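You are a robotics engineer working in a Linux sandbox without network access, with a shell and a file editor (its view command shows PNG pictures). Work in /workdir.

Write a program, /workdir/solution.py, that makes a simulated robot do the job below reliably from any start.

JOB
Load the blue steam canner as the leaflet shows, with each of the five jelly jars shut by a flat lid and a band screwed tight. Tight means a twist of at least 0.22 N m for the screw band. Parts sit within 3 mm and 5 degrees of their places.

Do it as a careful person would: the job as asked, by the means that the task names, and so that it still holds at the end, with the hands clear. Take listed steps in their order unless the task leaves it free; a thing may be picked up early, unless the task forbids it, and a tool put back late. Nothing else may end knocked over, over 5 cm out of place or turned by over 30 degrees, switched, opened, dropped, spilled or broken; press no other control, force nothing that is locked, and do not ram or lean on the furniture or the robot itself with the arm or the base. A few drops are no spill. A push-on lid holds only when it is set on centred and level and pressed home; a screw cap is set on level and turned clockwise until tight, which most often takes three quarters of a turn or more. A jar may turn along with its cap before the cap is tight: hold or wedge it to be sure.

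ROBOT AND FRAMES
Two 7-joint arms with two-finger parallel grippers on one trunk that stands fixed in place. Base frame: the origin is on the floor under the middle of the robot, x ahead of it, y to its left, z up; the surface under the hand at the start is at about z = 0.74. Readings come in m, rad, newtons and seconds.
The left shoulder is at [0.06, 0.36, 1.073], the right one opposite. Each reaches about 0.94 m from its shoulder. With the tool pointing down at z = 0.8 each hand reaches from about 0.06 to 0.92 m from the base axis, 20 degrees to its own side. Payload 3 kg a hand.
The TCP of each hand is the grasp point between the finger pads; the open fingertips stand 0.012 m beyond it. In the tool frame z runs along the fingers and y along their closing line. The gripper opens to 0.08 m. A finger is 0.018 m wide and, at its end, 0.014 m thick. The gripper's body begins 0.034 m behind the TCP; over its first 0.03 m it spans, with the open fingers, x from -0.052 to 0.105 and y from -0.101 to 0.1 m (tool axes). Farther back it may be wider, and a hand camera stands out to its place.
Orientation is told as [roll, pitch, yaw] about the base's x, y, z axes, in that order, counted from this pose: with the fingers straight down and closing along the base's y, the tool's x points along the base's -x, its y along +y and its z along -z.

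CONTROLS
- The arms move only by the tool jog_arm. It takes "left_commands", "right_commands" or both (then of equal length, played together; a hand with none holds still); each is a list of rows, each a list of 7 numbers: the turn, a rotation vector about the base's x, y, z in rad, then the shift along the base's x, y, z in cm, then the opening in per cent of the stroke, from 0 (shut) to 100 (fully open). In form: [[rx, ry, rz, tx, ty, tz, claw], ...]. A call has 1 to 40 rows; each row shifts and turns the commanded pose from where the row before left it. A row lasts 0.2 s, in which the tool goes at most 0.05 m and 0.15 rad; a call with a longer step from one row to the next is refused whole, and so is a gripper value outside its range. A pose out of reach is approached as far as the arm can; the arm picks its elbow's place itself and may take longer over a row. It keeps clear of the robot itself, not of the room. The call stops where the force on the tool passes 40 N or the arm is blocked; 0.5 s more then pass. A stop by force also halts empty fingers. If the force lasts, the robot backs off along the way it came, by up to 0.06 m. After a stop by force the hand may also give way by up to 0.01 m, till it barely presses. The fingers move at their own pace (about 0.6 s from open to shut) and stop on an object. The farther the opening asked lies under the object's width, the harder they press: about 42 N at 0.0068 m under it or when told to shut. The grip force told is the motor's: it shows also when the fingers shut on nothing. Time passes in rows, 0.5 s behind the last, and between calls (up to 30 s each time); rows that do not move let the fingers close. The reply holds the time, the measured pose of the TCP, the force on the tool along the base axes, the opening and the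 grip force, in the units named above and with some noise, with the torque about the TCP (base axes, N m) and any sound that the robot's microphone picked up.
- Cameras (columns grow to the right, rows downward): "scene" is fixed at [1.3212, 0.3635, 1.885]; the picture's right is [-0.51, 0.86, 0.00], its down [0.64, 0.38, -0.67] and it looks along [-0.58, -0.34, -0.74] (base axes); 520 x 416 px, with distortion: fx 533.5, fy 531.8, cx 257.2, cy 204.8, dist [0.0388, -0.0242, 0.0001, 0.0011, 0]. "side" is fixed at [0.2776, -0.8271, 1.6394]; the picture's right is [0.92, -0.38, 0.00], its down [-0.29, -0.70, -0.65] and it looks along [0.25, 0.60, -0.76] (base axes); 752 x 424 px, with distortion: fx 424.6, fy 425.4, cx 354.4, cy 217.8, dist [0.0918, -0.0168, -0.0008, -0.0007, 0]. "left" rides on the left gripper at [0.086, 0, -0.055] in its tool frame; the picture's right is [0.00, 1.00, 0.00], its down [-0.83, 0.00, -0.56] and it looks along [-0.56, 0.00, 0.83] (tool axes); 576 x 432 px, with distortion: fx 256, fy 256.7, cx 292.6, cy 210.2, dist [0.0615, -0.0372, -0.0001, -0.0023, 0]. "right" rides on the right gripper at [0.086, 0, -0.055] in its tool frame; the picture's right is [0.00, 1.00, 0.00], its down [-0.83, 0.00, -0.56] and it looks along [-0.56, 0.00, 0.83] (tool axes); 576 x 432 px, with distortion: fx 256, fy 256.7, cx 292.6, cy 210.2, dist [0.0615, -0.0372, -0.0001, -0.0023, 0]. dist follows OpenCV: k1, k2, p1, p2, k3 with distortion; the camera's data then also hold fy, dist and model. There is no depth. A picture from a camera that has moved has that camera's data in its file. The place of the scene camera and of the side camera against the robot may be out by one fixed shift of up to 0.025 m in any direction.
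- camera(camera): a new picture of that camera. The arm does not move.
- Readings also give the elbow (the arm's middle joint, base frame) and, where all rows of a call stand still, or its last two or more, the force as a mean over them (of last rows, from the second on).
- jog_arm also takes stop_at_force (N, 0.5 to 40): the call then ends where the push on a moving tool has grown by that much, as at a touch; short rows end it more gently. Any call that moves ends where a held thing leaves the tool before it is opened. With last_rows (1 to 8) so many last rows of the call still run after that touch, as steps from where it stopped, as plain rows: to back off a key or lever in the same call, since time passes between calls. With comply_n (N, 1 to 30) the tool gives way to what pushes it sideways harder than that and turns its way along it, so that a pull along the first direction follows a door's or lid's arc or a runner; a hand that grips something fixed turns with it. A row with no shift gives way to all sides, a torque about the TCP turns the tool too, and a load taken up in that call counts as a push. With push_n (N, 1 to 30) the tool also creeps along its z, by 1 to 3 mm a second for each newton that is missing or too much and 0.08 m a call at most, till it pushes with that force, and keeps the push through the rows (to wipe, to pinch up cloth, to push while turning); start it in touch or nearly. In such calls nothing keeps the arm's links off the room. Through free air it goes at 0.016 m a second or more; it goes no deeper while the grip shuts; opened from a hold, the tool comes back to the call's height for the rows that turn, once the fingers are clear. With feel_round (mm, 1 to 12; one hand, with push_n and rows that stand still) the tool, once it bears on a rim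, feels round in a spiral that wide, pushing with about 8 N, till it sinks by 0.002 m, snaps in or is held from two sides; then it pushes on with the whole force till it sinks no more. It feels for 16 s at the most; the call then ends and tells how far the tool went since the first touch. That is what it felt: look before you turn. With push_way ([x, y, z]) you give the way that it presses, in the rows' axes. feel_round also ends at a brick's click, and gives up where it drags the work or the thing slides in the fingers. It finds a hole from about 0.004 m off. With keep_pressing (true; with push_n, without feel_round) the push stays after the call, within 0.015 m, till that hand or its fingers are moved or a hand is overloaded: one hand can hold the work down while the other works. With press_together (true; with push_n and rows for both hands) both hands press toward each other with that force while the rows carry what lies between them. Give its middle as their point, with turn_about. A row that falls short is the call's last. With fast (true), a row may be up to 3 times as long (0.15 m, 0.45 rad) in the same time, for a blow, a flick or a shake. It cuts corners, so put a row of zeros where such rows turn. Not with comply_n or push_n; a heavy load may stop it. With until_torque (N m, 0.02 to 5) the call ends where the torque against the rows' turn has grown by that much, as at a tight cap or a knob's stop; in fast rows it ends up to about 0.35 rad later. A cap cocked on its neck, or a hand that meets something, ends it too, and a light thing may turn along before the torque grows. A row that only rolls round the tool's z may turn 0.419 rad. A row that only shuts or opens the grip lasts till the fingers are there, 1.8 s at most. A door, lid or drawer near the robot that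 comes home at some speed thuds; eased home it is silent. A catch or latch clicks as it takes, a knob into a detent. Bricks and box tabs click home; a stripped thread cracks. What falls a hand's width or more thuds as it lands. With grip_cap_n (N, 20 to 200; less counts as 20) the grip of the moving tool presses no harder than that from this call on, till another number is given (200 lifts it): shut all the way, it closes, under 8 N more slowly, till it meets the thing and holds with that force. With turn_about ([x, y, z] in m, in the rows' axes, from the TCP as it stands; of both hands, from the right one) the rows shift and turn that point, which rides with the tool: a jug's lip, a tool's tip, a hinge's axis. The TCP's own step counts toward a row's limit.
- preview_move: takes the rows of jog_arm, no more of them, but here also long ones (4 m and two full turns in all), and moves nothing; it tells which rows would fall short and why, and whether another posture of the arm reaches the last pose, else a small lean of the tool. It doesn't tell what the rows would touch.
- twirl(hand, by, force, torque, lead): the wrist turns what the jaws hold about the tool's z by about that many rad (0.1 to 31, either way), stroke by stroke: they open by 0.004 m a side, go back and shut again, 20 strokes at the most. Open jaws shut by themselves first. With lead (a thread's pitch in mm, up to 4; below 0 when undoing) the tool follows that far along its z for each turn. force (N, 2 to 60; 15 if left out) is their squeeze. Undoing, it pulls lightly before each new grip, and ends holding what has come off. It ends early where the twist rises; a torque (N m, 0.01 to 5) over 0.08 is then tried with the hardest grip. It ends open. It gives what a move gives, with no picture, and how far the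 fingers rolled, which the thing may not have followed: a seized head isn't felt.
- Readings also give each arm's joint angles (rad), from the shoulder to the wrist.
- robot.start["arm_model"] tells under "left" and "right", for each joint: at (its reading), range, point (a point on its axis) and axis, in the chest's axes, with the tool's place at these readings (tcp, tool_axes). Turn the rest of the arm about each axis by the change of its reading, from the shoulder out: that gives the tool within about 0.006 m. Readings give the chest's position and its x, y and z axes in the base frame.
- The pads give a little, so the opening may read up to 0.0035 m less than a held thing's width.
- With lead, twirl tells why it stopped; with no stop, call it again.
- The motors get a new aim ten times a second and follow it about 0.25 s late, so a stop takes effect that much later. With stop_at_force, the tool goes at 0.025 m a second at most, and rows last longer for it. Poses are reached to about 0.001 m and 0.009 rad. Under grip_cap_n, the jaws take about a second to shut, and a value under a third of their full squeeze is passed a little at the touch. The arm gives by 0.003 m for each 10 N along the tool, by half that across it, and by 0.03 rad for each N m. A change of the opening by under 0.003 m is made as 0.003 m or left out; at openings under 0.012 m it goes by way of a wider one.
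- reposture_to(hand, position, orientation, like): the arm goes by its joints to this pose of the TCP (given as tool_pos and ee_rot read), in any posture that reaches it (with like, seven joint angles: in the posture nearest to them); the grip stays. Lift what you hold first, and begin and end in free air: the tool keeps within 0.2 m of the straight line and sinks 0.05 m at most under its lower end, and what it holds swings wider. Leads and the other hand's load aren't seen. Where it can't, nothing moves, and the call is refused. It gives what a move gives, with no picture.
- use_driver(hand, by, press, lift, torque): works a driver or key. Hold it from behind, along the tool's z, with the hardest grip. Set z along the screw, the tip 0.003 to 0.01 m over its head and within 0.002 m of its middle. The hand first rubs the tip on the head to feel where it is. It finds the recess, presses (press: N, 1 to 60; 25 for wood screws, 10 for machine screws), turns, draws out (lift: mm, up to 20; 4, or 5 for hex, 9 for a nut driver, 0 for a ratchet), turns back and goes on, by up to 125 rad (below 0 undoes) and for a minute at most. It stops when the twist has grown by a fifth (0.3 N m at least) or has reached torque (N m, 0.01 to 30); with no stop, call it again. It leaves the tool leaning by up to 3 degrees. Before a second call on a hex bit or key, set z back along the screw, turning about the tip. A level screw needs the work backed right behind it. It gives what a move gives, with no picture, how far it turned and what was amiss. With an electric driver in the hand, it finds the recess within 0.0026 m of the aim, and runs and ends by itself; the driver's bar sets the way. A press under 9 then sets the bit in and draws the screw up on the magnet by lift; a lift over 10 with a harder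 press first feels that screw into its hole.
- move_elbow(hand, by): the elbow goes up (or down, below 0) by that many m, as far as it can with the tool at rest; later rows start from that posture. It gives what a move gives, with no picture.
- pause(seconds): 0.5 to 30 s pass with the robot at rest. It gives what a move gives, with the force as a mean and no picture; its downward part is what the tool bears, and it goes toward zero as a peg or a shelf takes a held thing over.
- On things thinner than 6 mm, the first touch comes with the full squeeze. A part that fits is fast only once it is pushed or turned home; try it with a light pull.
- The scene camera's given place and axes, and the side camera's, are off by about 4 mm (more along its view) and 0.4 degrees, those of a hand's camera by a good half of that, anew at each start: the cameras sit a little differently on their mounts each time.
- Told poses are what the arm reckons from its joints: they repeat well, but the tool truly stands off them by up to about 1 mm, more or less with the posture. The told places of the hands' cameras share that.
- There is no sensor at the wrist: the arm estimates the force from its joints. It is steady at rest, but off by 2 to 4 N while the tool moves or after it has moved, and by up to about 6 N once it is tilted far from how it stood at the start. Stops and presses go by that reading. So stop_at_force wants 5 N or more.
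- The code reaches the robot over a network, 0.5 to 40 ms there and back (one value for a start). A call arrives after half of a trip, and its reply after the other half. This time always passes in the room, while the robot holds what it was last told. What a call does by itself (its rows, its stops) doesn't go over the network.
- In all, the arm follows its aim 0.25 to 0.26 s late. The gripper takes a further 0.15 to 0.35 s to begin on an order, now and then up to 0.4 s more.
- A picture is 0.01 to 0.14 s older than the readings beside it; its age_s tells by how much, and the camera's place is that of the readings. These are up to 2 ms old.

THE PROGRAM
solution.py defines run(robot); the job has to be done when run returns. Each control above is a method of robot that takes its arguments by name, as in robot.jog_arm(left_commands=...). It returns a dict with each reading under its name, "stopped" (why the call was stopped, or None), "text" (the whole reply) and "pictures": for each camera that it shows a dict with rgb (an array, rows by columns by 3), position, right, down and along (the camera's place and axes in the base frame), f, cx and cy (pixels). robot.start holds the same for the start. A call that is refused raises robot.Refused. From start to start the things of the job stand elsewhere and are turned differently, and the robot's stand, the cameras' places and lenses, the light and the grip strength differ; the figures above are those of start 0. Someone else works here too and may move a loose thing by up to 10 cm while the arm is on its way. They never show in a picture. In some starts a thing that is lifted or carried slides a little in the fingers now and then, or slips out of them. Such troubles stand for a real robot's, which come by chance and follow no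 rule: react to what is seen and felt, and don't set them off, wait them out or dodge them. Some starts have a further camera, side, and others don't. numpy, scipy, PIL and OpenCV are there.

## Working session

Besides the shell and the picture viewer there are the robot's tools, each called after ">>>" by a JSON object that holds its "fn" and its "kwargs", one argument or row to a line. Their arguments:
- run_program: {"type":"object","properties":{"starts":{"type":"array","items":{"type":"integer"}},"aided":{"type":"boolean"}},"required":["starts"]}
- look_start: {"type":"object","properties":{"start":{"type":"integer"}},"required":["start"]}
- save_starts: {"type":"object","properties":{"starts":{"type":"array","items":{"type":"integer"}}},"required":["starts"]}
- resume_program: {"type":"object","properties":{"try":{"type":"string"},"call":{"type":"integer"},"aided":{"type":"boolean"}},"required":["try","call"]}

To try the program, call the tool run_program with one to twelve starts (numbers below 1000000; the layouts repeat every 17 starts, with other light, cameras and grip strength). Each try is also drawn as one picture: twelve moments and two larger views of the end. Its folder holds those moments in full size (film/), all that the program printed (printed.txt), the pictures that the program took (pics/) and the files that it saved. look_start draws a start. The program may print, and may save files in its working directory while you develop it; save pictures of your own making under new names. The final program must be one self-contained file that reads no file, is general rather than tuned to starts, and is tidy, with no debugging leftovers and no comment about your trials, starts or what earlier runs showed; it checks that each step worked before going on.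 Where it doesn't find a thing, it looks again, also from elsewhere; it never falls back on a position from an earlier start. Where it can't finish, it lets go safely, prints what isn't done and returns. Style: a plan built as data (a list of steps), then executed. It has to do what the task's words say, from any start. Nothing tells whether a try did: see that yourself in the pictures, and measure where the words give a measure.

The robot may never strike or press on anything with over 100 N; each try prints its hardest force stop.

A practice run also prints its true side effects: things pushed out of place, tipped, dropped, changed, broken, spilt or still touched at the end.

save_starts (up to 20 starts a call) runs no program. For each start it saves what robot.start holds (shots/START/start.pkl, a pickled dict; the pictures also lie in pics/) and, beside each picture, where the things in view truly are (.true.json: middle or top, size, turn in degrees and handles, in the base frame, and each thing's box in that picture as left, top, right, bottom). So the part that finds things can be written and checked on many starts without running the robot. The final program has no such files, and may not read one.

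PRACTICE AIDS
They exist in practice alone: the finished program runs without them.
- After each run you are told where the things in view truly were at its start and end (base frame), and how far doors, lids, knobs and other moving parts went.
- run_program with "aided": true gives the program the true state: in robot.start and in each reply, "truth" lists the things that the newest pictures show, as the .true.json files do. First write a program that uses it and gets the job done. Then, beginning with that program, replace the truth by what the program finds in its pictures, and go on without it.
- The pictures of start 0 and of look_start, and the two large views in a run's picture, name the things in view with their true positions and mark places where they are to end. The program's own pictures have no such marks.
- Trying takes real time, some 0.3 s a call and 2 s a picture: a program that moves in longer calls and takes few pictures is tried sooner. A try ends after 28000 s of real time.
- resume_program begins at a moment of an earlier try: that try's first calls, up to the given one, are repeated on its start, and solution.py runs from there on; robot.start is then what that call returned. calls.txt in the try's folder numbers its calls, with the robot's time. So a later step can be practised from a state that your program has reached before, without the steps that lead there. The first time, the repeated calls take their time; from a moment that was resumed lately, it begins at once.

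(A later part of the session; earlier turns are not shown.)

```bash
cd /workdir/dev; cat head.py consts.py view.py find.py
```

```text
"""Loads the steam canner in the leaflet's order: rack, jars, lids, bands screwed tight, dome and thermometer.

All things are found with the hands' cameras. The plan is a list of steps; each step checks its own result, and one
that goes wrong is tried again after a new look at the table. Lengths are in m and angles in rad, in the base frame.
A thing's foot is the middle of its underside.
"""
import itertools
from collections import namedtuple

import cv2
import numpy as np
from scipy import ndimage
from scipy.optimize import least_squares
from scipy.spatial.transform import Rotation

TABLE = 0.74
UP = np.array([0.0, 0.0, 1.0])
TOOL_DOWN = np.diag([-1.0, 1.0, -1.0])


def unit(v):
    v = np.asarray(v, float)
    return v / np.linalg.norm(v, axis=-1, keepdims=True)


def turn(vector):
    return Rotation.from_rotvec(vector).as_matrix()


def heading(angle):
    return np.stack([np.cos(angle), np.sin(angle), np.zeros_like(angle)], -1)


def wrap(angle):
    return (angle + np.pi) % (2 * np.pi) - np.pi


def at(point, z):
    return np.array([point[0], point[1], z], float)


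def apart(a, b):
    """The level distance between points."""
    return np.linalg.norm(np.asarray(a)[..., :2] - np.asarray(b)[..., :2], axis=-1)


def bearing(point, origin):
    return np.arctan2(point[1] - origin[1], point[0] - origin[0])


# A finger from its tip to its root: z in the tool's axes, then its inner and outer face from the jaw's opening.
FINGER = [(0.012, -0.001, 0.015), (-0.010, 0.0, 0.018), (-0.030, 0.006, 0.030), (-0.045, 0.0, 0.036)]
POCKET_RADIUS, HOLE_RADIUS, PLATE = 0.060, 0.016, 0.011
DIAL_RADIUS, DIAL_HALF, STEM_RADIUS, STEM_TIP = 0.0196, 0.005, 0.003, 0.042
RAIL, JAR_RIM, KNOB_TOP, FINGERTIP = 0.758, 0.813, 0.094, 0.012
OVER_PAN, CRUISE, HIGH = 0.792, 0.895, 0.935
PROBES = np.array([(0, 0, 0), (1, 0, 0), (-1, 0, 0), (0, 1, 0), (0, -1, 0), (2, 0, 0), (-2, 0, 0)])
AHEAD = np.array([0.7, 0.0, TABLE])  # the middle of the area that is searched
YAWS = np.radians(np.arange(-180, 180, 6))
RACK_PLAY = np.radians(np.arange(-9, 10, 1.5))
EASY_POSTURE = [0.0, -0.55, 0.0, 2.7, 0.0, 1.0, 0.0]
SIDEWAYS_POSTURE = [0.4, 0.3, -0.3, 2.3, 1.4, 1.6, -2.0]

# How a round thing looks: its edges as circles (radius, height over its foot) and how well they must fit,
# then a circle on it, its colour there and the share of the circle that must show it.
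Look = namedtuple("Look", "circles fit probe colour share")
LOOKS = {
    "pan": Look([(0.110, 0.0375), (0.1045, 0.0375), (0.0963, 0.026)], 0.12, (0.106, 0.035), "blue", 0.1),
    "rack": Look([(0.0936, 0.011), (0.011, 0.060)], 0.2, (0.080, 0.011), "metal", 0.3),
    "knob": Look([(0.0105, 0.060), (0.011, 0.049)], 0.18, (0.006, 0.060), "black", 0.3),
    "jar": Look([(0.0193, 0.058), (0.0222, 0.058), (0.0193, 0.051)], 0.22, (0.014, 0.055), "jelly", 0.25),
    "lid": Look([(0.023, 0.003), (0.023, 0.0028), (0.0186, 0.003)], 0.3, (0.012, 0.002), "metal", 0.5),
    "band": Look([(0.0182, 0.013), (0.0258, 0.013)], 0.32, (0.022, 0.013), "gold", 0.4),
    "shut jar": Look([(0.0182, 0.061), (0.0258, 0.061)], 0.28, (0.022, 0.061), "gold", 0.4),
    "dial": Look([(0.0191, 0.1045)], 0.25, (0.01, 0.1045), "pale", 0.7),
    "dome": Look([(0.018, 0.094), (0.0053, 0.094), (0.018, 0.080)], 0.25, (0.012, 0.094), "black", 0.0),
    "block": Look([(0.0036, 0.027)], 0.1, (0.0, 0.027), "spot", 0.0),
}

# A thing that may lie anyhow, about its middle and along its axis: half its height, its rims (radius, level and how
# much of them shows from the far end), its wall (radius, from, to), coloured rings (radius, level, colour), the ways
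# in which it rests (tilt of the axis, height of the middle) and how well it must fit.
Body = namedtuple("Body", "half rims wall patches rests fit")
BODIES = {
    "thermometer": Body(0.005, [(0.0191, 0.005, 0.5), (0.0196, -0.005, 0.5)], (0.003, -0.042, -0.007),
                        [(0.0157, 0.0, "metal")], [(3.14, 0.005), (1.13, 0.02), (0.26, 0.0406)], 0.165),
    "jar": Body(0.029, [(0.0193, 0.022, 0.5), (0.0222, 0.029, 0.5), (0.0235, -0.025, 0.5)], (0.0235, -0.025, 0.011),
                [(0.012, 0.0, "jelly")], [(0, 0.029), (1.57, 0.0255), (3.14, 0.029)], 0.18),
    "shut jar": Body(0.029, [(0.0258, 0.032, 0.5), (0.0182, 0.032, 0), (0.0258, 0.019, 0.5), (0.0235, -0.025, 0.5)],
                     (0.0235, -0.025, 0.011), [(0.012, 0.0, "jelly"), (0.022, 0.032, "gold")],
                     [(0, 0.029), (1.57, 0.0255), (3.14, 0.032)], 0.24),
    "lid": Body(0.002, [(0.023, 0.001, 0.5), (0.023, -0.001, 0.5), (0.0186, 0.001, 0), (0.0186, -0.001, 0)],
                (0.023, -0.001, 0.001), [(0.021, 0.001, "metal"), (0.021, -0.001, "jelly")],
                [(0, 0.002), (0, 0.01), (0, 0.02), (0.2, 0.006), (0.45, 0.013), (0.45, 0.019)], 0.33),
    "band": Body(0.0065, [(0.0258, 0.0065, 0.5), (0.0182, 0.0065, 1), (0.0258, -0.0065, 0.5), (0.0235, -0.0065, 0)],
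                 (0.0258, -0.0065, 0.0065), [(0.0245, 0.0, "gold")],
                 [(0, 0.0065), (3.14, 0.0065), (0, 0.0145), (0.3, 0.013), (2.84, 0.013), (1.57, 0.0258)], 0.25),
}
RESTS_IN_RACK = [(0.2, 0.048), (0.4, 0.051), (0.6, 0.052), (0.8, 0.053), (1.1, 0.054), (1.4, 0.054), (3.14, 0.046)]

# How a part is handled: the height of the grip over its foot, its width there, the jaws' opening round it,
# how far the hand may lean, and the height of its foot when it sits in the canner.
Part = namedtuple("Part", "grip width opening lean seat")
PARTS = {
    "rack": Part(0.056, 0.0215, 0.040, 0.55, 0.744),
    "jar": Part(0.045, 0.051, 0.064, 0.45, 0.755),
    "lid": Part(0.0105, 0.044, 0.058, 0.0, 0.8115),
    "band": Part(0.015, 0.050, 0.062, 0.0, 0.8076),
    "shut jar": Part(0.050, 0.051, 0.062, 0.2, 0.755),
    "dome": Part(0.087, 0.0355, 0.056, 0.55, 0.768),
}

# What is seen of a jar in each of its states: the kind of look and the height of that look's foot.
TOPS = {"jar": ("jar", 0.755), "lid": ("lid", 0.8115), "tight": ("shut jar", 0.755)}

# The room that a thing takes, as rings round its foot: inner radius, outer radius, height.
SHAPES = {
    "pan": [(0.095, 0.111, 0.038)],
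    "rack": [(-1, 0.094, 0.024), (-1, 0.011, 0.062)],
    "jar": [(-1, 0.026, 0.061)],
    "lid": [(-1, 0.023, 0.003)],
    "band": [(-1, 0.026, 0.013)],
    "shut jar": [(-1, 0.026, 0.061)],
    "dome": [(-1, 0.103, 0.055), (-1, 0.085, 0.068), (-1, 0.05, 0.076), (-1, 0.018, 0.094)],
    "block": [(-1, 0.034, 0.027)],
    "rail": [(-1, 0.012, 0.0), (-1, 0.031, -0.010)],
    "meter": [(-1, 0.032, 0.040), (-1, 0.02, 0.0505)],
    "bump": [(-1, 0.0, 0.003)],
}

def sample(image, uv):
    """The image's values between its pixels; zero outside it."""
    flat = uv.reshape(-1, 2)
    padded = np.zeros((len(flat) // 1024 * 1024 + 1024, 2), np.float32)
    padded[:len(flat)] = flat
    values = cv2.remap(image, padded.reshape(-1, 1024, 2), None, cv2.INTER_LINEAR)
    return values.reshape(-1, *image.shape[2:])[:len(flat)].reshape(uv.shape[:-1] + image.shape[2:])


class Camera:
    """What is learnt of a hand's camera: its true place on the mount and how it shows the table's wood."""

    def __init__(self):
        self.mount = np.zeros(6)
        self.wood = None


class View:
    """A picture of a hand's camera, with its colours and edges and without the hand itself."""

    def __init__(self, picture, camera, tcp, tool, opening):
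        self.picture, self.tcp, self.tool = picture, tcp, tool
        self.focal = np.array([picture["f"], picture.get("fy", picture["f"])])
        self.middle = np.array([picture["cx"], picture["cy"]])
        self.distortion = np.array(picture.get("dist", np.zeros(5)), float)
        self.remount(camera.mount)
        self.free = self.mask_hand(opening)
        rgb = cv2.GaussianBlur(picture["rgb"].astype(np.float32), (0, 0), 0.7)

        slope = cv2.Scharr(rgb, -1, 1, 0) + 1j * cv2.Scharr(rgb, -1, 0, 1)
        twice, power = (slope ** 2).sum(2), (abs(slope) ** 2).sum(2)
        twice *= self.free / (cv2.dilate(power, np.ones((5, 5))) + 12 * np.percentile(power, 40) + 2e4)
        self.edges = np.dstack([twice.real, twice.imag, self.free]).astype(np.float32)

        tones = np.log(rgb + 8) @ np.float32([[1, 0, -1], [0.5, -1, 0.5], [1 / 3] * 3]).T
        if camera.wood is None:
            table = level_grid(AHEAD, (0.1, 0.45), 0.004)
            seen = self.read(tones, table)[self.read(self.free, table) > 0.99]
            camera.wood = np.median(seen[seen[:, 0] > np.percentile(seen[:, 0], 30)], 0)
        warm, pink, self.light = np.moveaxis(tones - camera.wood, -1, 0)
        jelly, glare = pink + 0.1 * warm > 0.05, rgb[..., :2].min(2) > 235
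        wood = (abs(warm) < 0.2) & (abs(pink) < 0.06)
        spot = cv2.morphologyEx(self.light, cv2.MORPH_BLACKHAT, np.ones((9, 9))) > 0.15
        colours = {
            "wood": wood,
            "jelly": jelly,
            "blue": warm < -0.55,
            "gold": (pink < -0.045) & (warm > -0.2) | glare,
            "metal": (warm > -0.65) & (warm < -0.2) & ~jelly,
            "pale": self.light > -0.25,
            "black": (self.light < -0.15) & (warm < -0.05) & ~jelly,
            "spot": cv2.dilate(np.uint8(spot & (cv2.blur(np.float32(wood), (15, 15)) > 0.7)), np.ones((3, 3))),
        }
        self.colours = {name: mask * self.free for name, mask in colours.items()}

    def remount(self, mount):
        """Correct the camera's told place by a shift and a turn in its own axes."""
        told = Rotation.from_matrix([self.picture[key] for key in ("right", "down", "along")]).as_matrix()
        self.origin = self.picture["position"] + mount[:3] @ told
        self.axes = turn(mount[3:]) @ told

    def mask_hand(self, opening):
        """One where the picture shows the room, zero where it shows the fingers."""
        mask = np.ones(self.picture["rgb"].shape[:2], np.uint8)
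        for side, ends in itertools.product((-1, 1), zip(FINGER, FINGER[1:])):
            corners = [(x, side * (opening / 2 + y), z) for z, *ys in ends for y in ys for x in (-0.011, 0.011)]
            outline = self.pixels(self.tcp + corners @ self.tool.T).astype(np.int32)
            cv2.fillConvexPoly(mask, cv2.convexHull(outline), 0)
        mask[-25:] = 0
        return cv2.erode(mask, np.ones((5, 5)), borderValue=0).astype(np.float32)

    def pixels(self, points):
        """Where points lie in the picture."""
        x, y, z = np.tensordot(self.axes, points - self.origin, (1, -1))
        x, y = x / np.maximum(z, 1e-3), y / np.maximum(z, 1e-3)
        k1, k2, p1, p2, k3 = self.distortion
        r2 = np.minimum(x * x + y * y, 2.3)
        radial = 1 + r2 * (k1 + r2 * (k2 + r2 * k3)) + 2 * np.clip(p1 * y + p2 * x, -0.1, 0.1)
        return np.stack([x * radial + p2 * r2, y * radial + p1 * r2], -1) * self.focal + self.middle

    def read(self, image, points):
        return sample(image, self.pixels(points))

    def follow(self, curves):
        """For each point of the curves: how well an edge runs along it (-1 to 1) and whether it is in view."""
        uv = self.pixels(curves)
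        way = np.gradient(uv[..., 0] + 1j * uv[..., 1], axis=-1) ** 2
        found = sample(self.edges, uv)
        return -(found[..., 0] * way.real + found[..., 1] * way.imag) / (abs(way) + 1e-9), found[..., 2]

def level_grid(centre, half, cell):
    """Points on a level rectangle round the centre; half is its half size, or those along x and y."""
    steps = [np.arange(-size, size + cell / 2, cell) for size in np.broadcast_to(half, 2)]
    return centre + np.stack(np.meshgrid(*steps, [0.0], indexing="ij"), -1)[:, :, 0]


def ring(radius, height, count=48):
    return radius * heading(np.arange(count) * 2 * np.pi / count) + height * UP


def climb(score, start, steps, halvings=4):
    """The best place near the start, by a pattern search; score rates many places at once."""
    moves = np.array(list(itertools.product(*[(0, -step, step) if step else (0,) for step in steps])))
    for _ in range(12 * halvings):
        scores = score(start + moves)
        best = np.argmax(scores)
        start = start + moves[best]
        if best == 0:
            moves, halvings = moves / 2, halvings - 1
            if not halvings:
                break
    return scores[best], start


def edge_fit(view, curves):
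    """How well the picture's edges follow each set of curves, as far as they are in view."""
    along, seen = view.follow(curves)
    return along.sum((-2, -1)) / np.maximum(seen.sum((-2, -1)), 0.75 * np.prod(seen.shape[-2:]))


def circle_fit(view, kind, feet):
    """How well things of a kind on these feet explain the picture's edges."""
    circles = np.array([ring(*circle) for circle in LOOKS[kind].circles])
    parts = np.array_split(feet, 1 + len(feet) // 2000)
    return np.concatenate([edge_fit(view, part[:, None, None] + circles) for part in parts])


def coloured(view, kind, feet):
    """Whether things on these feet would show enough of their colour."""
    look = LOOKS[kind]
    probes = feet[..., None, :] + ring(*look.probe)
    return view.read(view.colours[look.colour], probes).sum(-1) >= look.share * view.read(view.free, probes).sum(-1)


def on_circle(view, image, grid, radius, height):
    """The image's mean on a level circle round each point of the grid."""
    steps = int(radius / (grid[1, 0, 0] - grid[0, 0, 0]))
    circle = cv2.circle(np.zeros((2 * steps + 1,) * 2, np.float32), (steps, steps), steps, 1)
    return cv2.filter2D(view.read(image, grid + height * UP), -1, circle / circle.sum())


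def summits(grid, scores, least, spacing):
    """The local best points of the grid, best first."""
    size = int(2 * spacing / (grid[1, 0, 0] - grid[0, 0, 0]))
    tops = (scores == ndimage.maximum_filter(scores, size)) & (scores > least)
    found = []
    for index in np.argsort(-scores[tops]):
        if all(apart(grid[tops][index], other) > spacing for _, other in found):
            found.append((scores[tops][index], grid[tops][index]))
    return found


def search(views, kind, centre, half):
    """Things of a kind that stand on the centre's level, roughly, as (fit, foot) and best first."""
    look, grid, least = LOOKS[kind], level_grid(centre, half, 0.002), 0.25 if kind == "pan" else 0.5
    seen = np.array([on_circle(view, view.free, grid, *look.probe) for view in views])
    colours = np.array([on_circle(view, view.colours[look.colour], grid, *look.probe) for view in views])
    likely = ndimage.maximum_filter(colours.sum(0) > least * np.maximum(seen.sum(0), 1.0), 3)
    fits = np.zeros(seen.shape)
    for view, fit, colour in zip(views, fits, colours):
        worth = likely & (ndimage.maximum_filter(colour, 3) > 0.8 * least)
        fit[worth] = circle_fit(view, kind, grid[worth])
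    fits = ndimage.maximum_filter(fits, (1, 5, 5)) * 0.7 + ndimage.uniform_filter(fits, (1, 3, 3)) * 0.3
    return summits(grid, (fits * seen).sum(0) / (seen.sum(0) + 0.5), 0.1, 0.04)


def search_patches(views, colour, centre, half):
    """Small patches of a colour on the wood that show in two views or more, as (score, point) and best first."""
    grid, scores = level_grid(centre, half, 0.002), []
    for view in views:
        core, around, wood = (on_circle(view, view.colours[name], grid, radius, 0.016)
                              for name, radius in ((colour, 0.008), (colour, 0.034), ("wood", 0.04)))
        scores.append(cv2.GaussianBlur((core - around).clip(0) * np.sqrt(wood.clip(0)), (0, 0), 2))
    return summits(grid, np.sqrt(np.sort(scores, 0)[-2:].prod(0)), 0.1, 0.04)


def body_fit(view, kind, middles, axes, colour=0.0):
    """How well things with these middles and axes explain the picture's edges and, by a weight, its colours."""
    body, middles, axes = BODIES[kind], middles[:, None], np.broadcast_to(axes, middles.shape)[:, None]
    towards = unit(view.origin - middles)
    facing = (towards * axes).sum(-1)
    across = unit(np.cross(axes, towards))
    x, y, _ = ring(1, 0, 40).T
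    circle = x[:, None] * np.cross(across, axes) + y[:, None] * across
    along = np.linspace(*body.wall[1:], 20)[:, None]
    wall = np.r_[along, along[::-1]] * axes + body.wall[0] * np.repeat([1, -1], 20)[:, None] * across
    curves = [radius * circle + level * axes for radius, level, _ in body.rims] + [wall]
    shown = [1.0 * ((facing * level > 0) | (x > 1 - 2 * share)) for _, level, share in body.rims]
    hidden = np.linalg.norm(np.cross(wall + DIAL_HALF * axes, towards), axis=-1) < DIAL_RADIUS * facing
    shown.append(min(1.0, np.ptp(along) / 0.035) * ~(hidden & (kind == "thermometer")))
    fits = (view.follow(middles[:, None] + np.stack(curves, 1))[0] * np.stack(shown, 1)).sum((1, 2)) / 120
    for radius, level, name in body.patches if colour else ():
        share = view.read(view.colours[name], middles + radius * circle + level * axes).mean(1)
        fits += colour * share * (facing[:, 0] * level >= 0)
    return fits


def refine_body(views, kind, middle, axis, resting=False):
    """The fit, middle and axis of the thing near this pose; resting keeps its lowest point on the table."""
    body, first = BODIES[kind], unit(np.cross(axis, [0.6, 0.7, 0.4]))
    tips = np.array([first, np.cross(axis, first)]) / 0.03
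    corners = np.array([rim[:2] for rim in body.rims] + [body.wall[:2]])

    def unpack(poses):
        axes = unit(axis + poses[:, 3:] @ tips)
        lowest = TABLE + (corners @ [apart(axes, UP), -axes[:, 2]]).max(0)
        return np.c_[poses[:, :2], lowest if resting else np.maximum(lowest, poses[:, 2])], axes

    fit, pose = climb(lambda poses: np.mean([body_fit(view, kind, *unpack(poses)) for view in views], 0),
                      np.r_[middle, 0, 0], [0.002, 0.002, 0 if resting else 0.002, 0.002, 0.002])
    return fit, *(part[0] for part in unpack(pose[None]))


def find_body(views, kind, near, rests):
    """The fit, middle and axis of a thing near a point, tried in each of these ways to rest."""

    def fit_of(middles, axis):
        return np.mean([body_fit(view, kind, middles, axis, colour=0.2) for view in views], 0)

    tries = []
    for tilt, height in rests:
        middles = level_grid(at(near, TABLE + height), 0.03, 0.002).reshape(-1, 3)
        for way in np.linspace(0, 2 * np.pi, int(1 + 22 * np.sin(tilt)), endpoint=False):
            axis = np.sin(tilt) * heading(way) + np.cos(tilt) * UP
            fits = fit_of(middles, axis)
            tries.append((fits.max(), middles[fits.argmax()], axis))
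    tries.sort(key=lambda one: -one[0])
    poses = [refine_body(views, kind, middle, sign * axis, resting=kind == "thermometer")
             for _, middle, axis in tries[:6] for sign in (1, -1)]
    return max(poses, key=lambda pose: fit_of(pose[1][None], pose[2]))


def find_held(views, kind, tcp, tool, middle, axis):
    """The fit, middle and axis of a thing that may have slid and tipped in a hand from this pose in the tool's axes."""
    slides = level_grid(np.zeros(3), 0.018, 0.0015).reshape(-1, 3) @ tool.T[[0, 2, 1]]
    middle, poses = tcp + tool @ middle, []
    for tipped in (tool @ turn([0, tip, 0]) @ axis for tip in (0, -0.15, 0.15)):
        fits = np.mean([body_fit(view, kind, middle + slides, tipped) for view in views], 0)
        poses += [refine_body(views, kind, middle + slide, tipped) for slide in (0.0, *slides[np.argsort(-fits)[:4]])]
    return max(poses, key=lambda one: one[0])


def upturned(view, kind, foot):
    """Whether a lid or a band that lies on this foot's level looks the wrong way up."""
    if kind not in ("lid", "band"):
        return False
    middles = level_grid(foot + BODIES[kind].half * UP, 0.002, 0.0005).reshape(-1, 3)
    return body_fit(view, kind, middles, -UP, 0.3).max() > body_fit(view, kind, middles, UP, 0.3).max()


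def locate(view, kind, near, half):
    """The foot of the thing that stands within half of a point and on its level, or None."""
    feet = level_grid(near, half, 0.001).reshape(-1, 3)
    best = feet[np.argsort(-circle_fit(view, kind, feet))[:3]]
    fit, foot = max((climb(lambda some: circle_fit(view, kind, some), foot, [0.0005, 0.0005, 0]) for foot in best),
                    key=lambda one: one[0])
    return foot if fit > LOOKS[kind].fit and coloured(view, kind, foot) and not upturned(view, kind, foot) else None


def slide_of(view, kind, foot):
    """How far a held thing hangs below this foot; zero unless the picture clearly tells otherwise."""
    slides = np.arange(-0.003, 0.014, 0.0002)
    fits = circle_fit(view, kind, foot - np.outer(slides, UP))
    return slides[fits.argmax()] if fits.max() > fits[abs(slides) < 0.0015].max() + 0.04 else 0.0


def dark_dots(view, centre, half):
    """The middles of the small spots on the centre's level that are darker than all round them."""
    cell = 0.0006
    points = level_grid(centre, half, cell)
    light = cv2.GaussianBlur(view.read(view.light, points), (0, 0), 1.5)
    around = np.rint(ring(8, 0, 12)[:, :2]).astype(int)
    contrast = np.min([np.roll(light, step, (0, 1)) for step in around], 0) - light
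    depth = cv2.GaussianBlur(light, (0, 0), 5) - cv2.GaussianBlur(light, (0, 0), 1.5)
    peaks = (depth == ndimage.maximum_filter(depth, 9)) & (contrast > 0.15)
    i, j = np.nonzero(peaks & ndimage.binary_erosion(view.read(view.free, points) > 0.99, iterations=8))
    dots = points[i, j]
    for axis, (a, b) in enumerate([(depth[i - 1, j], depth[i + 1, j]), (depth[i, j - 1], depth[i, j + 1])]):
        dots[:, axis] += cell * (b - a) / (4 * depth[i, j] - 2 * a - 2 * b + 1e-9)
    return dots


def pocket_floors(foot, yaw):
    return foot + POCKET_RADIUS * heading(yaw + np.radians(np.arange(0, 360, 72))) + PLATE * UP


def rack_holes(foot, yaw):
    """The rack's steam holes: seven in each of the five pockets."""
    rosette = np.r_[[[0, 0, 0]], HOLE_RADIUS * heading(yaw + np.radians(np.arange(18, 378, 60)))]
    return (pocket_floors(foot, yaw)[:, None] + rosette).reshape(-1, 3)


def match_holes(view, foot, yaws, scales=(1.0,)):
    """Steam holes in view of a rack near this foot: its best yaw, the holes' places and their numbers."""
    dots = dark_dots(view, foot + PLATE * UP, 0.1)
    best = (0.0, yaws[0], dots[:0], np.zeros(0, int))
    for yaw, scale in itertools.product(yaws, scales):
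        gaps = dots[:, None] - foot - (rack_holes(foot, yaw) - foot) * (scale, scale, 1)
        for shift in gaps[np.linalg.norm(gaps, axis=2) < 0.009][::2]:
            misses = apart(gaps, shift)
            score, near = np.exp(-(misses.min(1) / 0.0015) ** 2).sum(), misses.min(1) < 0.0025
            if score > best[0]:
                best = (score, yaw, dots[near], misses.argmin(1)[near])
    return best[1:]


def calibrate(views, foot):
    """From several views of the rack: the camera's place on its mount and the rack's foot and yaw, or None."""

    def best_match(view):
        feet = [one for one in (foot, locate(view, "rack", foot, 0.02)) if one is not None]
        yaws, scales = np.radians(np.arange(0, 360, 2)), np.linspace(0.955, 1.045, 5)
        return max((match_holes(view, one, yaws, scales) for one in feet), key=lambda one: len(one[2]))

    matches = [best_match(view) for view in views]
    seen = [(view, view.pixels(dots), holes) for view, (_, dots, holes) in zip(views, matches) if len(holes) >= 9]
    if len(seen) < 2:
        return None

    def misses(guess):
        places = rack_holes(at(guess[6:], foot[2]), guess[8])
        for view in views:
            view.remount(guess[:6])
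        errors = [(view.pixels(places[holes]) - uv).ravel() for view, uv, holes in seen]
        return np.concatenate(errors + [guess[:3] / 0.006, guess[3:6] / 0.008])

    yaw = max(matches, key=lambda one: len(one[2]))[0]
    fit = least_squares(misses, np.r_[np.zeros(6), foot[:2], yaw], loss="soft_l1", f_scale=0.7, x_scale=0.001)
    return (fit.x[:6], at(fit.x[6:], foot[2]), fit.x[8]) if np.percentile(abs(fit.fun), 80) < 1.0 else None
```

```bash
cd /workdir/dev; cat motion.py plan.py debug.py
```

```text
class Trouble(Exception):
    """A step went wrong and has to be looked at again."""


class OutOfReach(Trouble):
    """An arm fell short of a pose."""


def require(condition, trouble):
    if not condition:
        raise Trouble(trouble)


def attitude(yaw, lean=0.0):
    """Tool axes: turned by yaw, the fingers leaning by lean towards the side away from the camera."""
    return turn(np.multiply.outer(yaw, UP)) @ turn([0, -lean, 0]) @ TOOL_DOWN


def yaw_of(axes):
    """The turn about the vertical that is left of these tool axes once they are set upright."""
    _, _, z, w = Rotation.from_matrix(axes @ TOOL_DOWN).as_quat()
    return wrap(2 * np.arctan2(z, w))


def upright_lean(axis):
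    """The hand's lean at which an axis, given in the tool's axes, points up."""
    return np.arctan2(-axis[0], -axis[2])


def hand_outline(opening):
    """Points on the fingers and the gripper's body, in the tool's axes."""
    z, inner, outer = np.array(FINGER[2::-1]).T
    fingers = [(x, side * (opening / 2 + np.interp(level, z, face)), level) for level in np.linspace(z[0], z[-1], 7)
               for face in (inner, outer) for x in (-0.009, 0.0, 0.009) for side in (-1, 1)]
    body = level_grid([0, 0, -0.034], (0.03, 0.1), 0.02).reshape(-1, 3)
    mount = level_grid([0.027, 0, -0.034], (0.08, 0.03), 0.02).reshape(-1, 3)
    return np.concatenate([fingers, body, mount, mount[:4] - 0.04 * UP, mount[-4:] - 0.04 * UP])


def grip_point(kind, foot):
    """Where a part is gripped; on the lids' rail there is room to take it deeper between the fingers."""
    return foot + (0.0065 if foot[2] > RAIL - 0.001 else PARTS[kind].grip) * UP


# What a hand holds: its kind, how far under the grip its foot hangs, and the hand's pose for putting it back.
Hold = namedtuple("Hold", "kind drop origin axes")


class Arm:
    """One arm with its gripper and camera. Both arms share the robot's newest readings."""

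    def __init__(self, robot, readings, name):
        self.robot, self.readings, self.name = robot, readings, name
        self.side = 1.0 if name == "left" else -1.0
        self.home = np.array([0.42, self.side * 0.42, 1.05])
        self.shoulder = np.add(readings["arm_model"][name]["point"][0], readings["chest position"])
        self.camera, self.hold, self.lobby, self.opening = Camera(), None, None, self.width

    def read(self, key):
        return np.array(self.readings[f"{self.name}_{key}"], float)

    pos = property(lambda self: self.read("tool_pos"))
    width = property(lambda self: float(self.read("width")))
    axes = property(lambda self: Rotation.from_euler("xyz", self.read("ee_rot")).as_matrix() @ TOOL_DOWN)

    def call(self, control, **arguments):
        reply = getattr(self.robot, control)(**arguments)
        self.readings.update(reply)
        return reply

    def easy_yaw(self, point):
        """The yaw at which the last joint is in the middle of its range."""
        return bearing(point, self.shoulder) - self.side * np.pi / 4

    def stretch(self, point, axes):
        """The distance from the shoulder to the wrist."""
        fingers = axes[..., 2]
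        flange = point - 0.207 * fingers - self.shoulder
        along = (flange * fingers).sum(-1, keepdims=True)
        return np.hypot(along[..., 0], np.linalg.norm(flange - along * fingers, axis=-1) - 0.088)

    def within_reach(self, point, axes):
        """The point, drawn in towards the shoulder as far as the arm needs it."""
        while self.stretch(point, axes) > 0.704 and apart(point, self.shoulder) > 0.5:
            point = point - 0.002 * heading(bearing(point, self.shoulder))
        return point

    def row(self, spin=(0, 0, 0), shift=(0, 0, 0)):
        """A row for jog_arm that keeps the opening last asked for."""
        return [*map(float, spin), *(100 * float(value) for value in shift), min(100.0, self.opening / 0.0008)]

    def path(self, poses, step):
        """The hand's pose, then poses at most a row apart through the given ones, within the last joint's range."""
        path = [(self.pos, self.axes)]
        for pose in poses:
            ends = path[-1], pose
            yaws = [self.easy_yaw(point) + wrap(yaw_of(axes) - self.easy_yaw(point)) for point, axes in ends]
            first, last = (turn(-yaw * UP) @ axes for yaw, (_, axes) in zip(yaws, ends))
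            tip, way = Rotation.from_matrix(last @ first.T).as_rotvec(), ends[1][0] - ends[0][0]
            count = int(max(np.linalg.norm(way) / step, np.hypot(yaws[1] - yaws[0], np.linalg.norm(tip)) / 0.139)) + 1
            path += [(ends[0][0] + share * way, turn(np.interp(share, (0, 1), yaws) * UP) @ turn(share * tip) @ first)
                     for share in np.arange(1, count + 1) / count]
        return path

    def rows(self, poses, step):
        path = self.path(poses, step)
        return [self.row(Rotation.from_matrix(b[1] @ a[1].T).as_rotvec(), b[0] - a[0]) for a, b in zip(path, path[1:])]

    def jog(self, rows, **options):
        """Play the rows until they are stopped or fall short; returns the last reply."""
        for first in range(0, len(rows), 40):
            reply = self.call("jog_arm", **{f"{self.name}_commands": rows[first:first + 40]}, **options)
            if reply["stopped"] or "out of reach" in reply["text"]:
                break
        return reply

    def follow(self, poses, step=0.045):
        """Go through these poses in free air and come to rest."""
        reply = self.jog(self.rows(poses, step) + [self.row()] * 2)
        require(not reply["stopped"], f"the {self.name} arm was {reply['stopped']}")
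        if "out of reach" in reply["text"]:
            raise OutOfReach(f"the {self.name} arm doesn't reach there")

    def move(self, point, axes=None, step=0.045):
        self.follow([(point, self.axes if axes is None else axes)], step)

    def align(self, point, axes):
        """Go to a pose, then take out what the arm fell short by."""
        self.move(point, axes)
        if np.linalg.norm(self.pos - point) > 0.0003:
            self.move(point, axes)
        require(np.linalg.norm(self.pos - point) < 0.003, f"the {self.name} arm doesn't reach there")

    def creep(self, point, step=0.005, force=7):
        """Go slowly towards a point until something is touched; returns the way that is left."""
        self.jog(self.rows([(point, self.axes)], step), stop_at_force=force)
        return np.linalg.norm(self.pos - point)

    def reposture(self, point, axes, posture):
        """Go to a pose by the joints, into the posture nearest to the given one."""
        angles = Rotation.from_matrix(axes @ TOOL_DOWN).as_euler("xyz").tolist()
        reply = self.call("reposture_to", hand=self.name, position=point.tolist(), orientation=angles, like=posture)
        require(not reply["stopped"], f"the {self.name} arm was {reply['stopped']}")

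    def reach_in(self, point, axes):
        """From home, lay the hand over by the joints in a lobby on its own side, then come in to the point."""
        lobby = np.array([max(point[0], 0.56), self.side * 0.26, 1.0])
        self.reposture(lobby, axes, SIDEWAYS_POSTURE)
        self.lobby = lobby
        self.follow([(point - 0.02 * axes[:, 2], axes), (point, axes)])

    def straighten(self):
        """Draw back or up, then go home by the joints, fingers down and elbow up; failing that, from elsewhere."""
        if self.lobby is not None:
            lobby, self.lobby = self.lobby, None
            self.jog(self.rows([(self.pos - 0.05 * self.axes[:, 2], self.axes), (lobby, self.axes)], 0.025))
        elif self.pos[2] < 0.97:
            self.jog(self.rows([(self.within_reach(at(self.pos, 0.99), self.axes), self.axes)], 0.03))
        for ahead, inward in ((0.2, 0.06), (0.15, 0.16), (0.0, 0.0)):
            try:
                return self.reposture(self.home, attitude(0), EASY_POSTURE)
            except self.robot.Refused:
                self.move(self.home + (ahead, -self.side * inward, 0.0), attitude(0))

    def roll(self, angle):
        """Turn the hand about its fingers."""
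        self.jog([self.row(self.axes[:, 2] * angle / 12)] * 12 + [self.row()] * 2)

    def grip(self, opening, force=200):
        self.opening = opening
        self.jog([self.row()], grip_cap_n=force)

    def holds(self, width):
        return abs(self.width - width) < 0.004

    def look(self):
        picture = self.call("camera", camera=self.name)["pictures"][self.name]
        return View(picture, self.camera, self.pos, self.axes, self.width)


Step = namedtuple("Step", "name action")


def make_plan(job):
    """The leaflet's steps, in their order."""
    plan = [
        Step("find the parts", job.survey),
        Step("check the right camera", lambda: job.calibrate_camera(job.right)),
        Step("rack into the pan", job.load_rack),
        Step("check the left camera", lambda: job.calibrate_camera(job.left)),
    ]
    plan += [Step(f"jar {n} into the rack", job.load_jar) for n in range(1, 6)]
    plan += [Step(f"lid {n} on its jar", job.load_lid) for n in range(1, 6)]
    for n in range(1, 6):
        plan.append(Step(f"band {n} on its jar", job.load_band))
        plan.append(Step(f"band {n} screwed down", job.screw_down))
        plan.append(Step(f"band {n} tight", job.tighten))
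    return plan + [
        Step("rack in the pan's middle", job.centre_rack),
        Step("dome on the pan", job.load_dome),
        Step("thermometer into the dome", job.load_meter),
    ]


def carry_out(job, step):
    """Try a step; after trouble, let go, look at the table anew and try again."""
    for attempt in range(12):
        try:
            job.attempt = attempt
            if attempt:
                job.let_go()
                job.survey()
            step.action()
            return True
        except Exception as trouble:  # whatever it was, nothing may be left hanging in a hand
            print(f"{step.name}: {trouble}")
    return False


def run(robot):
    """Carry out the plan as far as it goes, take the hands clear and tell what is left."""
    job = Job(robot)
    plan = make_plan(job)
    done = list(itertools.takewhile(lambda step: carry_out(job, step), plan))
    try:
        job.let_go()
    except (Trouble, robot.Refused) as trouble:
        print(f"taking the hands clear: {trouble}")
    left = [step.name for step in plan[len(done):]]
    print(f"Not done: {', '.join(left)}." if left else "The canner is loaded.")


# ---- dev only
import pickle, time, functools, sys
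_log = open("log.txt", "w"); _S = {"n": 0, "job": None, "tag": ""}
def LOG(*a):
    j = _S["job"]; print("%6.1f" % (j.left.readings["clock"] if j else 0), *a, file=_log, flush=True)
def _f(v):
    if isinstance(v, Arm): return v.name
    if isinstance(v, np.ndarray) and v.shape == (3, 3) and abs(np.linalg.det(v) - 1) < 0.01: return "A(%.2f,%.2f)" % (yaw_of(v), np.arcsin(np.clip(-v[2, 0], -1, 1)))
    if isinstance(v, (list, tuple)): return "[" + " ".join(_f(x) for x in v) + "]"
    if isinstance(v, np.ndarray): return str(np.round(v, 4)).replace("\n", "")
    if isinstance(v, float): return "%.4f" % v
    if callable(v) or isinstance(v, View): return "_"
    return str(v)
_N = {"pan": "pan", "rack": "rack", "knob": "rack", "jar": "jelly", "shut jar": "jelly", "lid": "sealing", "band": "band", "tight band": "band", "dome": "dome", "meter": "thermo", "thermometer": "thermo", "dial": "thermo"}
def TRUE(kind, near):
    ts = [t for t in _S["job"].left.readings.get("truth", []) if _N.get(kind, "?") in t["name"]]
    if not ts: return None
    return min(ts, key=lambda t: np.linalg.norm(np.array([*t["centre"][:2], t["foot_top_z"][0]]) - near))
def TS(kind, near):
    t = TRUE(kind, near)
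    return "" if not t else "true %s z%.3f yaw %d tilt %d" % (t["centre"][:2], t["foot_top_z"][0], t["yaw"], t["tilt"])
_init = Job.__init__
def __init(self, robot): _init(self, robot); _S["job"] = self
Job.__init__ = __init
_call = Arm.call
def __call(self, control, **k):
    try: r = _call(self, control, **k); _S["n"] += 1
    except self.robot.Refused as e: LOG('   REFUSED', self.name, _f(self.pos), self.read('joint angles'), _f(np.array(k.get('position', 0.))), _f(np.array(k.get('orientation', 0.))), e); raise
    if control == "camera":
        pic = dict(r["pictures"][self.name]); pic["rgb"] = cv2.imencode(".png", pic["rgb"])[1]
        fr = sys._getframe(); names = []
        while fr: names.append(fr.f_code.co_name); fr = fr.f_back
        tag = next((n for n in names if n in ("survey", "calibrate_camera", "approach", "lower", "sight_round", "inspect", "gauge")), "check")
        pickle.dump({"pic": pic, "truth": r.get("truth"), "mount": self.camera.mount, "wood": self.camera.wood, "hand": self.name, "hold": self.hold and tuple(self.hold),
                     "state": {a: b for a, b in self.readings.items() if a not in ("pictures", "arm_model", "truth")}}, open("c%04d_%s_%s.pkl" % (_S["n"], _S["tag"], tag), "wb"))
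    elif "out of reach" in r.get("text", ""): LOG("   #%d" % _S["n"], self.name, _f(self.pos), [l for l in r["text"].split("\n") if "out of reach" in l])
    elif control == "reposture_to": LOG("   #%d" % _S["n"], self.name, "reposture", _f(self.pos.round(2)), self.read("joint angles").round(1), r["stopped"] or "")
    elif r.get("stopped") or "push_n" in k or "until_torque" in k:
        LOG("   #%d" % _S["n"], self.name, control, {a: b for a, b in k.items() if "commands" not in a}, _f(self.pos), "yaw %.2f" % yaw_of(self.axes), "F", self.read("contact_force"), "T", self.read("torque"), "w %.4f" % self.width, (r.get("stopped") or "")[:110])
    if "sound" in r.get("text", "") or "thud" in r.get("text", "") or "crack" in r.get("text", ""): LOG("   SOUND", [l for l in r["text"].split("\n") if "sound" in l or "thud" in l or "crack" in l])
    return r
Arm.call = __call
_locate = locate
def locate(view, kind, near, half):
    foot = _locate(view, kind, near, half)
    t = TRUE(kind, near if foot is None else foot); s = ""
    if t and foot is not None: s = "err %s z%.3f tilt %d" % (((foot[:2] - t["centre"][:2]) * 1e3).round(1), t["foot_top_z"][0], t["tilt"])
    LOG("#%d locate" % _S["n"], kind, "NONE near %s %s" % (_f(near), TS(kind, near)) if foot is None else "%s moved %s fit %.2f %s" % (_f(foot[:2]), ((foot - near)[:2] * 1e3).round(1), circle_fit(view, kind, foot[None])[0], s))
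    return foot
_slide = slide_of
def slide_of(view, kind, foot):
    r = _slide(view, kind, foot); t = TRUE(kind, foot)
    LOG("#%d slide" % _S["n"], kind, "%.1f" % (r * 1e3), "true %s tilt %d" % (((np.array([*t["centre"][:2], t["foot_top_z"][0]]) - foot) * 1e3).round(1), t["tilt"]) if t else ""); return r
def TM():
    t = TRUE("meter", np.zeros(3)); return "true %s tilt %d" % (t["centre"], t["tilt"]) if t else ""
_fm = find_body
def TB(kind, m):
    t = TRUE(kind, m); return "true %s tilt %d" % (t["centre"], t["tilt"]) if t else ""
def find_body(views, kind, near, rests):
    f, d, s = _fm(views, kind, near, rests); LOG("#%d find_body" % _S["n"], kind, "%.2f" % f, _f(d - 0.0185 * s * (kind == "thermometer")), "tilt %.1f" % np.degrees(np.arccos(s[2])), TB(kind, d)); return f, d, s
def _wrap(cls, name, after=None):
    f = getattr(cls, name)
    def g(self, *a, **k):
        r = f(self, *a, **k); LOG("#%d" % _S["n"], name, _f(a) if name != "lower" else a[0].hold.kind, "->", _f(r) if r is not None else "", after(self, *a) if after else ""); return r
    setattr(cls, name, g)
for _n in ("choose", "serve", "turn_rack", "sight_pocket", "find_loose", "sight_round"): _wrap(Job, _n)
_wrap(Job, "calibrate_camera", lambda j, a: "%s %s yaw %.1f %s" % ((a.camera.mount[:3] * 1e3).round(1), np.degrees(a.camera.mount[3:]).round(2), np.degrees(j.rack_yaw), TS("rack", j.pan)))
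_wrap(Job, "grasp", lambda j, a, k, p, w: "at %s w %.4f %s" % (_f(a.pos), a.width, TS(k, p - 0.02 * UP)))
_wrap(Job, "lower", lambda j, a, s, *r: "at %s left %.1f %s" % (_f(a.pos), 1e3 * (a.pos[2] - a.hold.drop - s[2]), TS(a.hold.kind, s)))
_wrap(Job, "twist", lambda j, a, s: "%s %s | %s" % (_S.pop("tw", ""), TS("band", a.pos), TS("jar", a.pos)))
_tf = Job.twist_felt
def __tf(j, n):
    r = _tf(j, n); _S["i"] = r if n > 3 else _S["i"]; _S["tw"] = _S.get("tw", "") + (" (%.2f,%.2f)" % tuple(r) if n > 3 else " %.2f,%.2f" % tuple(r - _S["i"])); return r
Job.twist_felt = __tf
_fr = Job.follow_rack
def __fr(j, v, angles):
    y = j.rack_yaw; _fr(j, v, angles); LOG("#%d follow_rack %.0f of %.0f yaw %.0f" % (_S["n"], np.degrees(j.rack_yaw - y), np.degrees(-angles[0]), np.degrees(j.rack_yaw) % 72), TS("rack", j.pan), [(1e3 * apart(f, TRUE("jar", f)["centre"])).round(1) for f, s in zip(j.jars, j.pockets) if s != "empty" and TRUE("jar", f)])
Job.follow_rack = __fr
_g = Job.gauge
def __g(j, a, k, d0, s0):
    d, s = _g(j, a, k, d0, s0); m = a.pos + a.axes @ (d - 0.0185 * s * (k == "thermometer")); LOG("#%d gauge" % _S["n"], _f(d0), _f(s0), "->", _f(d), _f(s), _f(m), "tilt %.1f" % np.degrees(np.arccos((a.axes @ s)[2])), TB(k, m)); return d, s
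Job.gauge = __g
_wrap(Job, "centre_lid", lambda j, a, s: "%s | %s" % (TS("lid", s), TS("jar", s))); _wrap(Job, "grip_across"); _wrap(Job, "set_aside", lambda j, a, *r: _f([a.hold.origin, a.hold.axes])); _wrap(Job, "insert_meter", lambda *a: TM())
_carry = carry_out
def carry_out(job, step):
    _S["tag"] = step.name.replace(" ", "-")[:8].strip("-"); t = time.process_time(); LOG("STEP #%d" % _S["n"], step.name); r = _carry(job, step); LOG("   cpu %.1f" % (time.process_time() - t)); return r
_print = print
def print(*a, **k):
    if "file" not in k: LOG("PRINT #%d" % _S["n"], *a, _S.pop("tw", "")); _print(" ".join(str(x) for x in a)[:150])
    else: _print(*a, **k)
np.set_printoptions(suppress=True, legacy="1.25") if np.__version__ >= "2" else np.set_printoptions(suppress=True)

import glob as _glob
_carry2 = carry_out
def _save(job, step):
    d = {k: v for k, v in job.__dict__.items() if k not in ("left", "right", "views")}
    arms = {a.name: (a.camera.mount, a.camera.wood, a.hold and tuple(a.hold), a.opening) for a in (job.left, job.right)}
    pickle.dump((step.name, d, arms, job.left.readings["arm_model"]), open("state_%04d.pkl" % _S["n"], "wb"))
def carry_out(job, step):
    _save(job, step); return _carry2(job, step)
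def restore(robot, folder, call):
    name, d, arms, model = pickle.load(open("/workdir/runs/%s/state_%04d.pkl" % (folder, call), "rb"))
    class R:
        start = {**robot.start, "arm_model": model}
        def __getattr__(self, k): return getattr(robot, k)
    job = Job(R()); job.__dict__.update(d); job.attempt = 0; job.__dict__.pop("missing", 0); job.table.setdefault("shut jar", []); job.misses = {k: [] for k in SHAPES}; _S["n"] = call
    for a in (job.left, job.right): a.camera.mount, a.camera.wood, h, a.opening = arms[a.name]; a.hold = h and Hold(*h)
    return name, job
def resume(robot, folder, call, count=99):
    name, job = restore(robot, folder, call); plan = make_plan(job); i = [s.name for s in plan].index(name)
    ok = all(carry_out(job, s) for s in plan[i:i + count]); job.let_go(); print("resumed:", ok)
_run = run
def run(robot):
    try: _run(robot)
    except Exception:
        import traceback; LOG(traceback.format_exc()); _print("CRASH", traceback.format_exc()[-200:])
```

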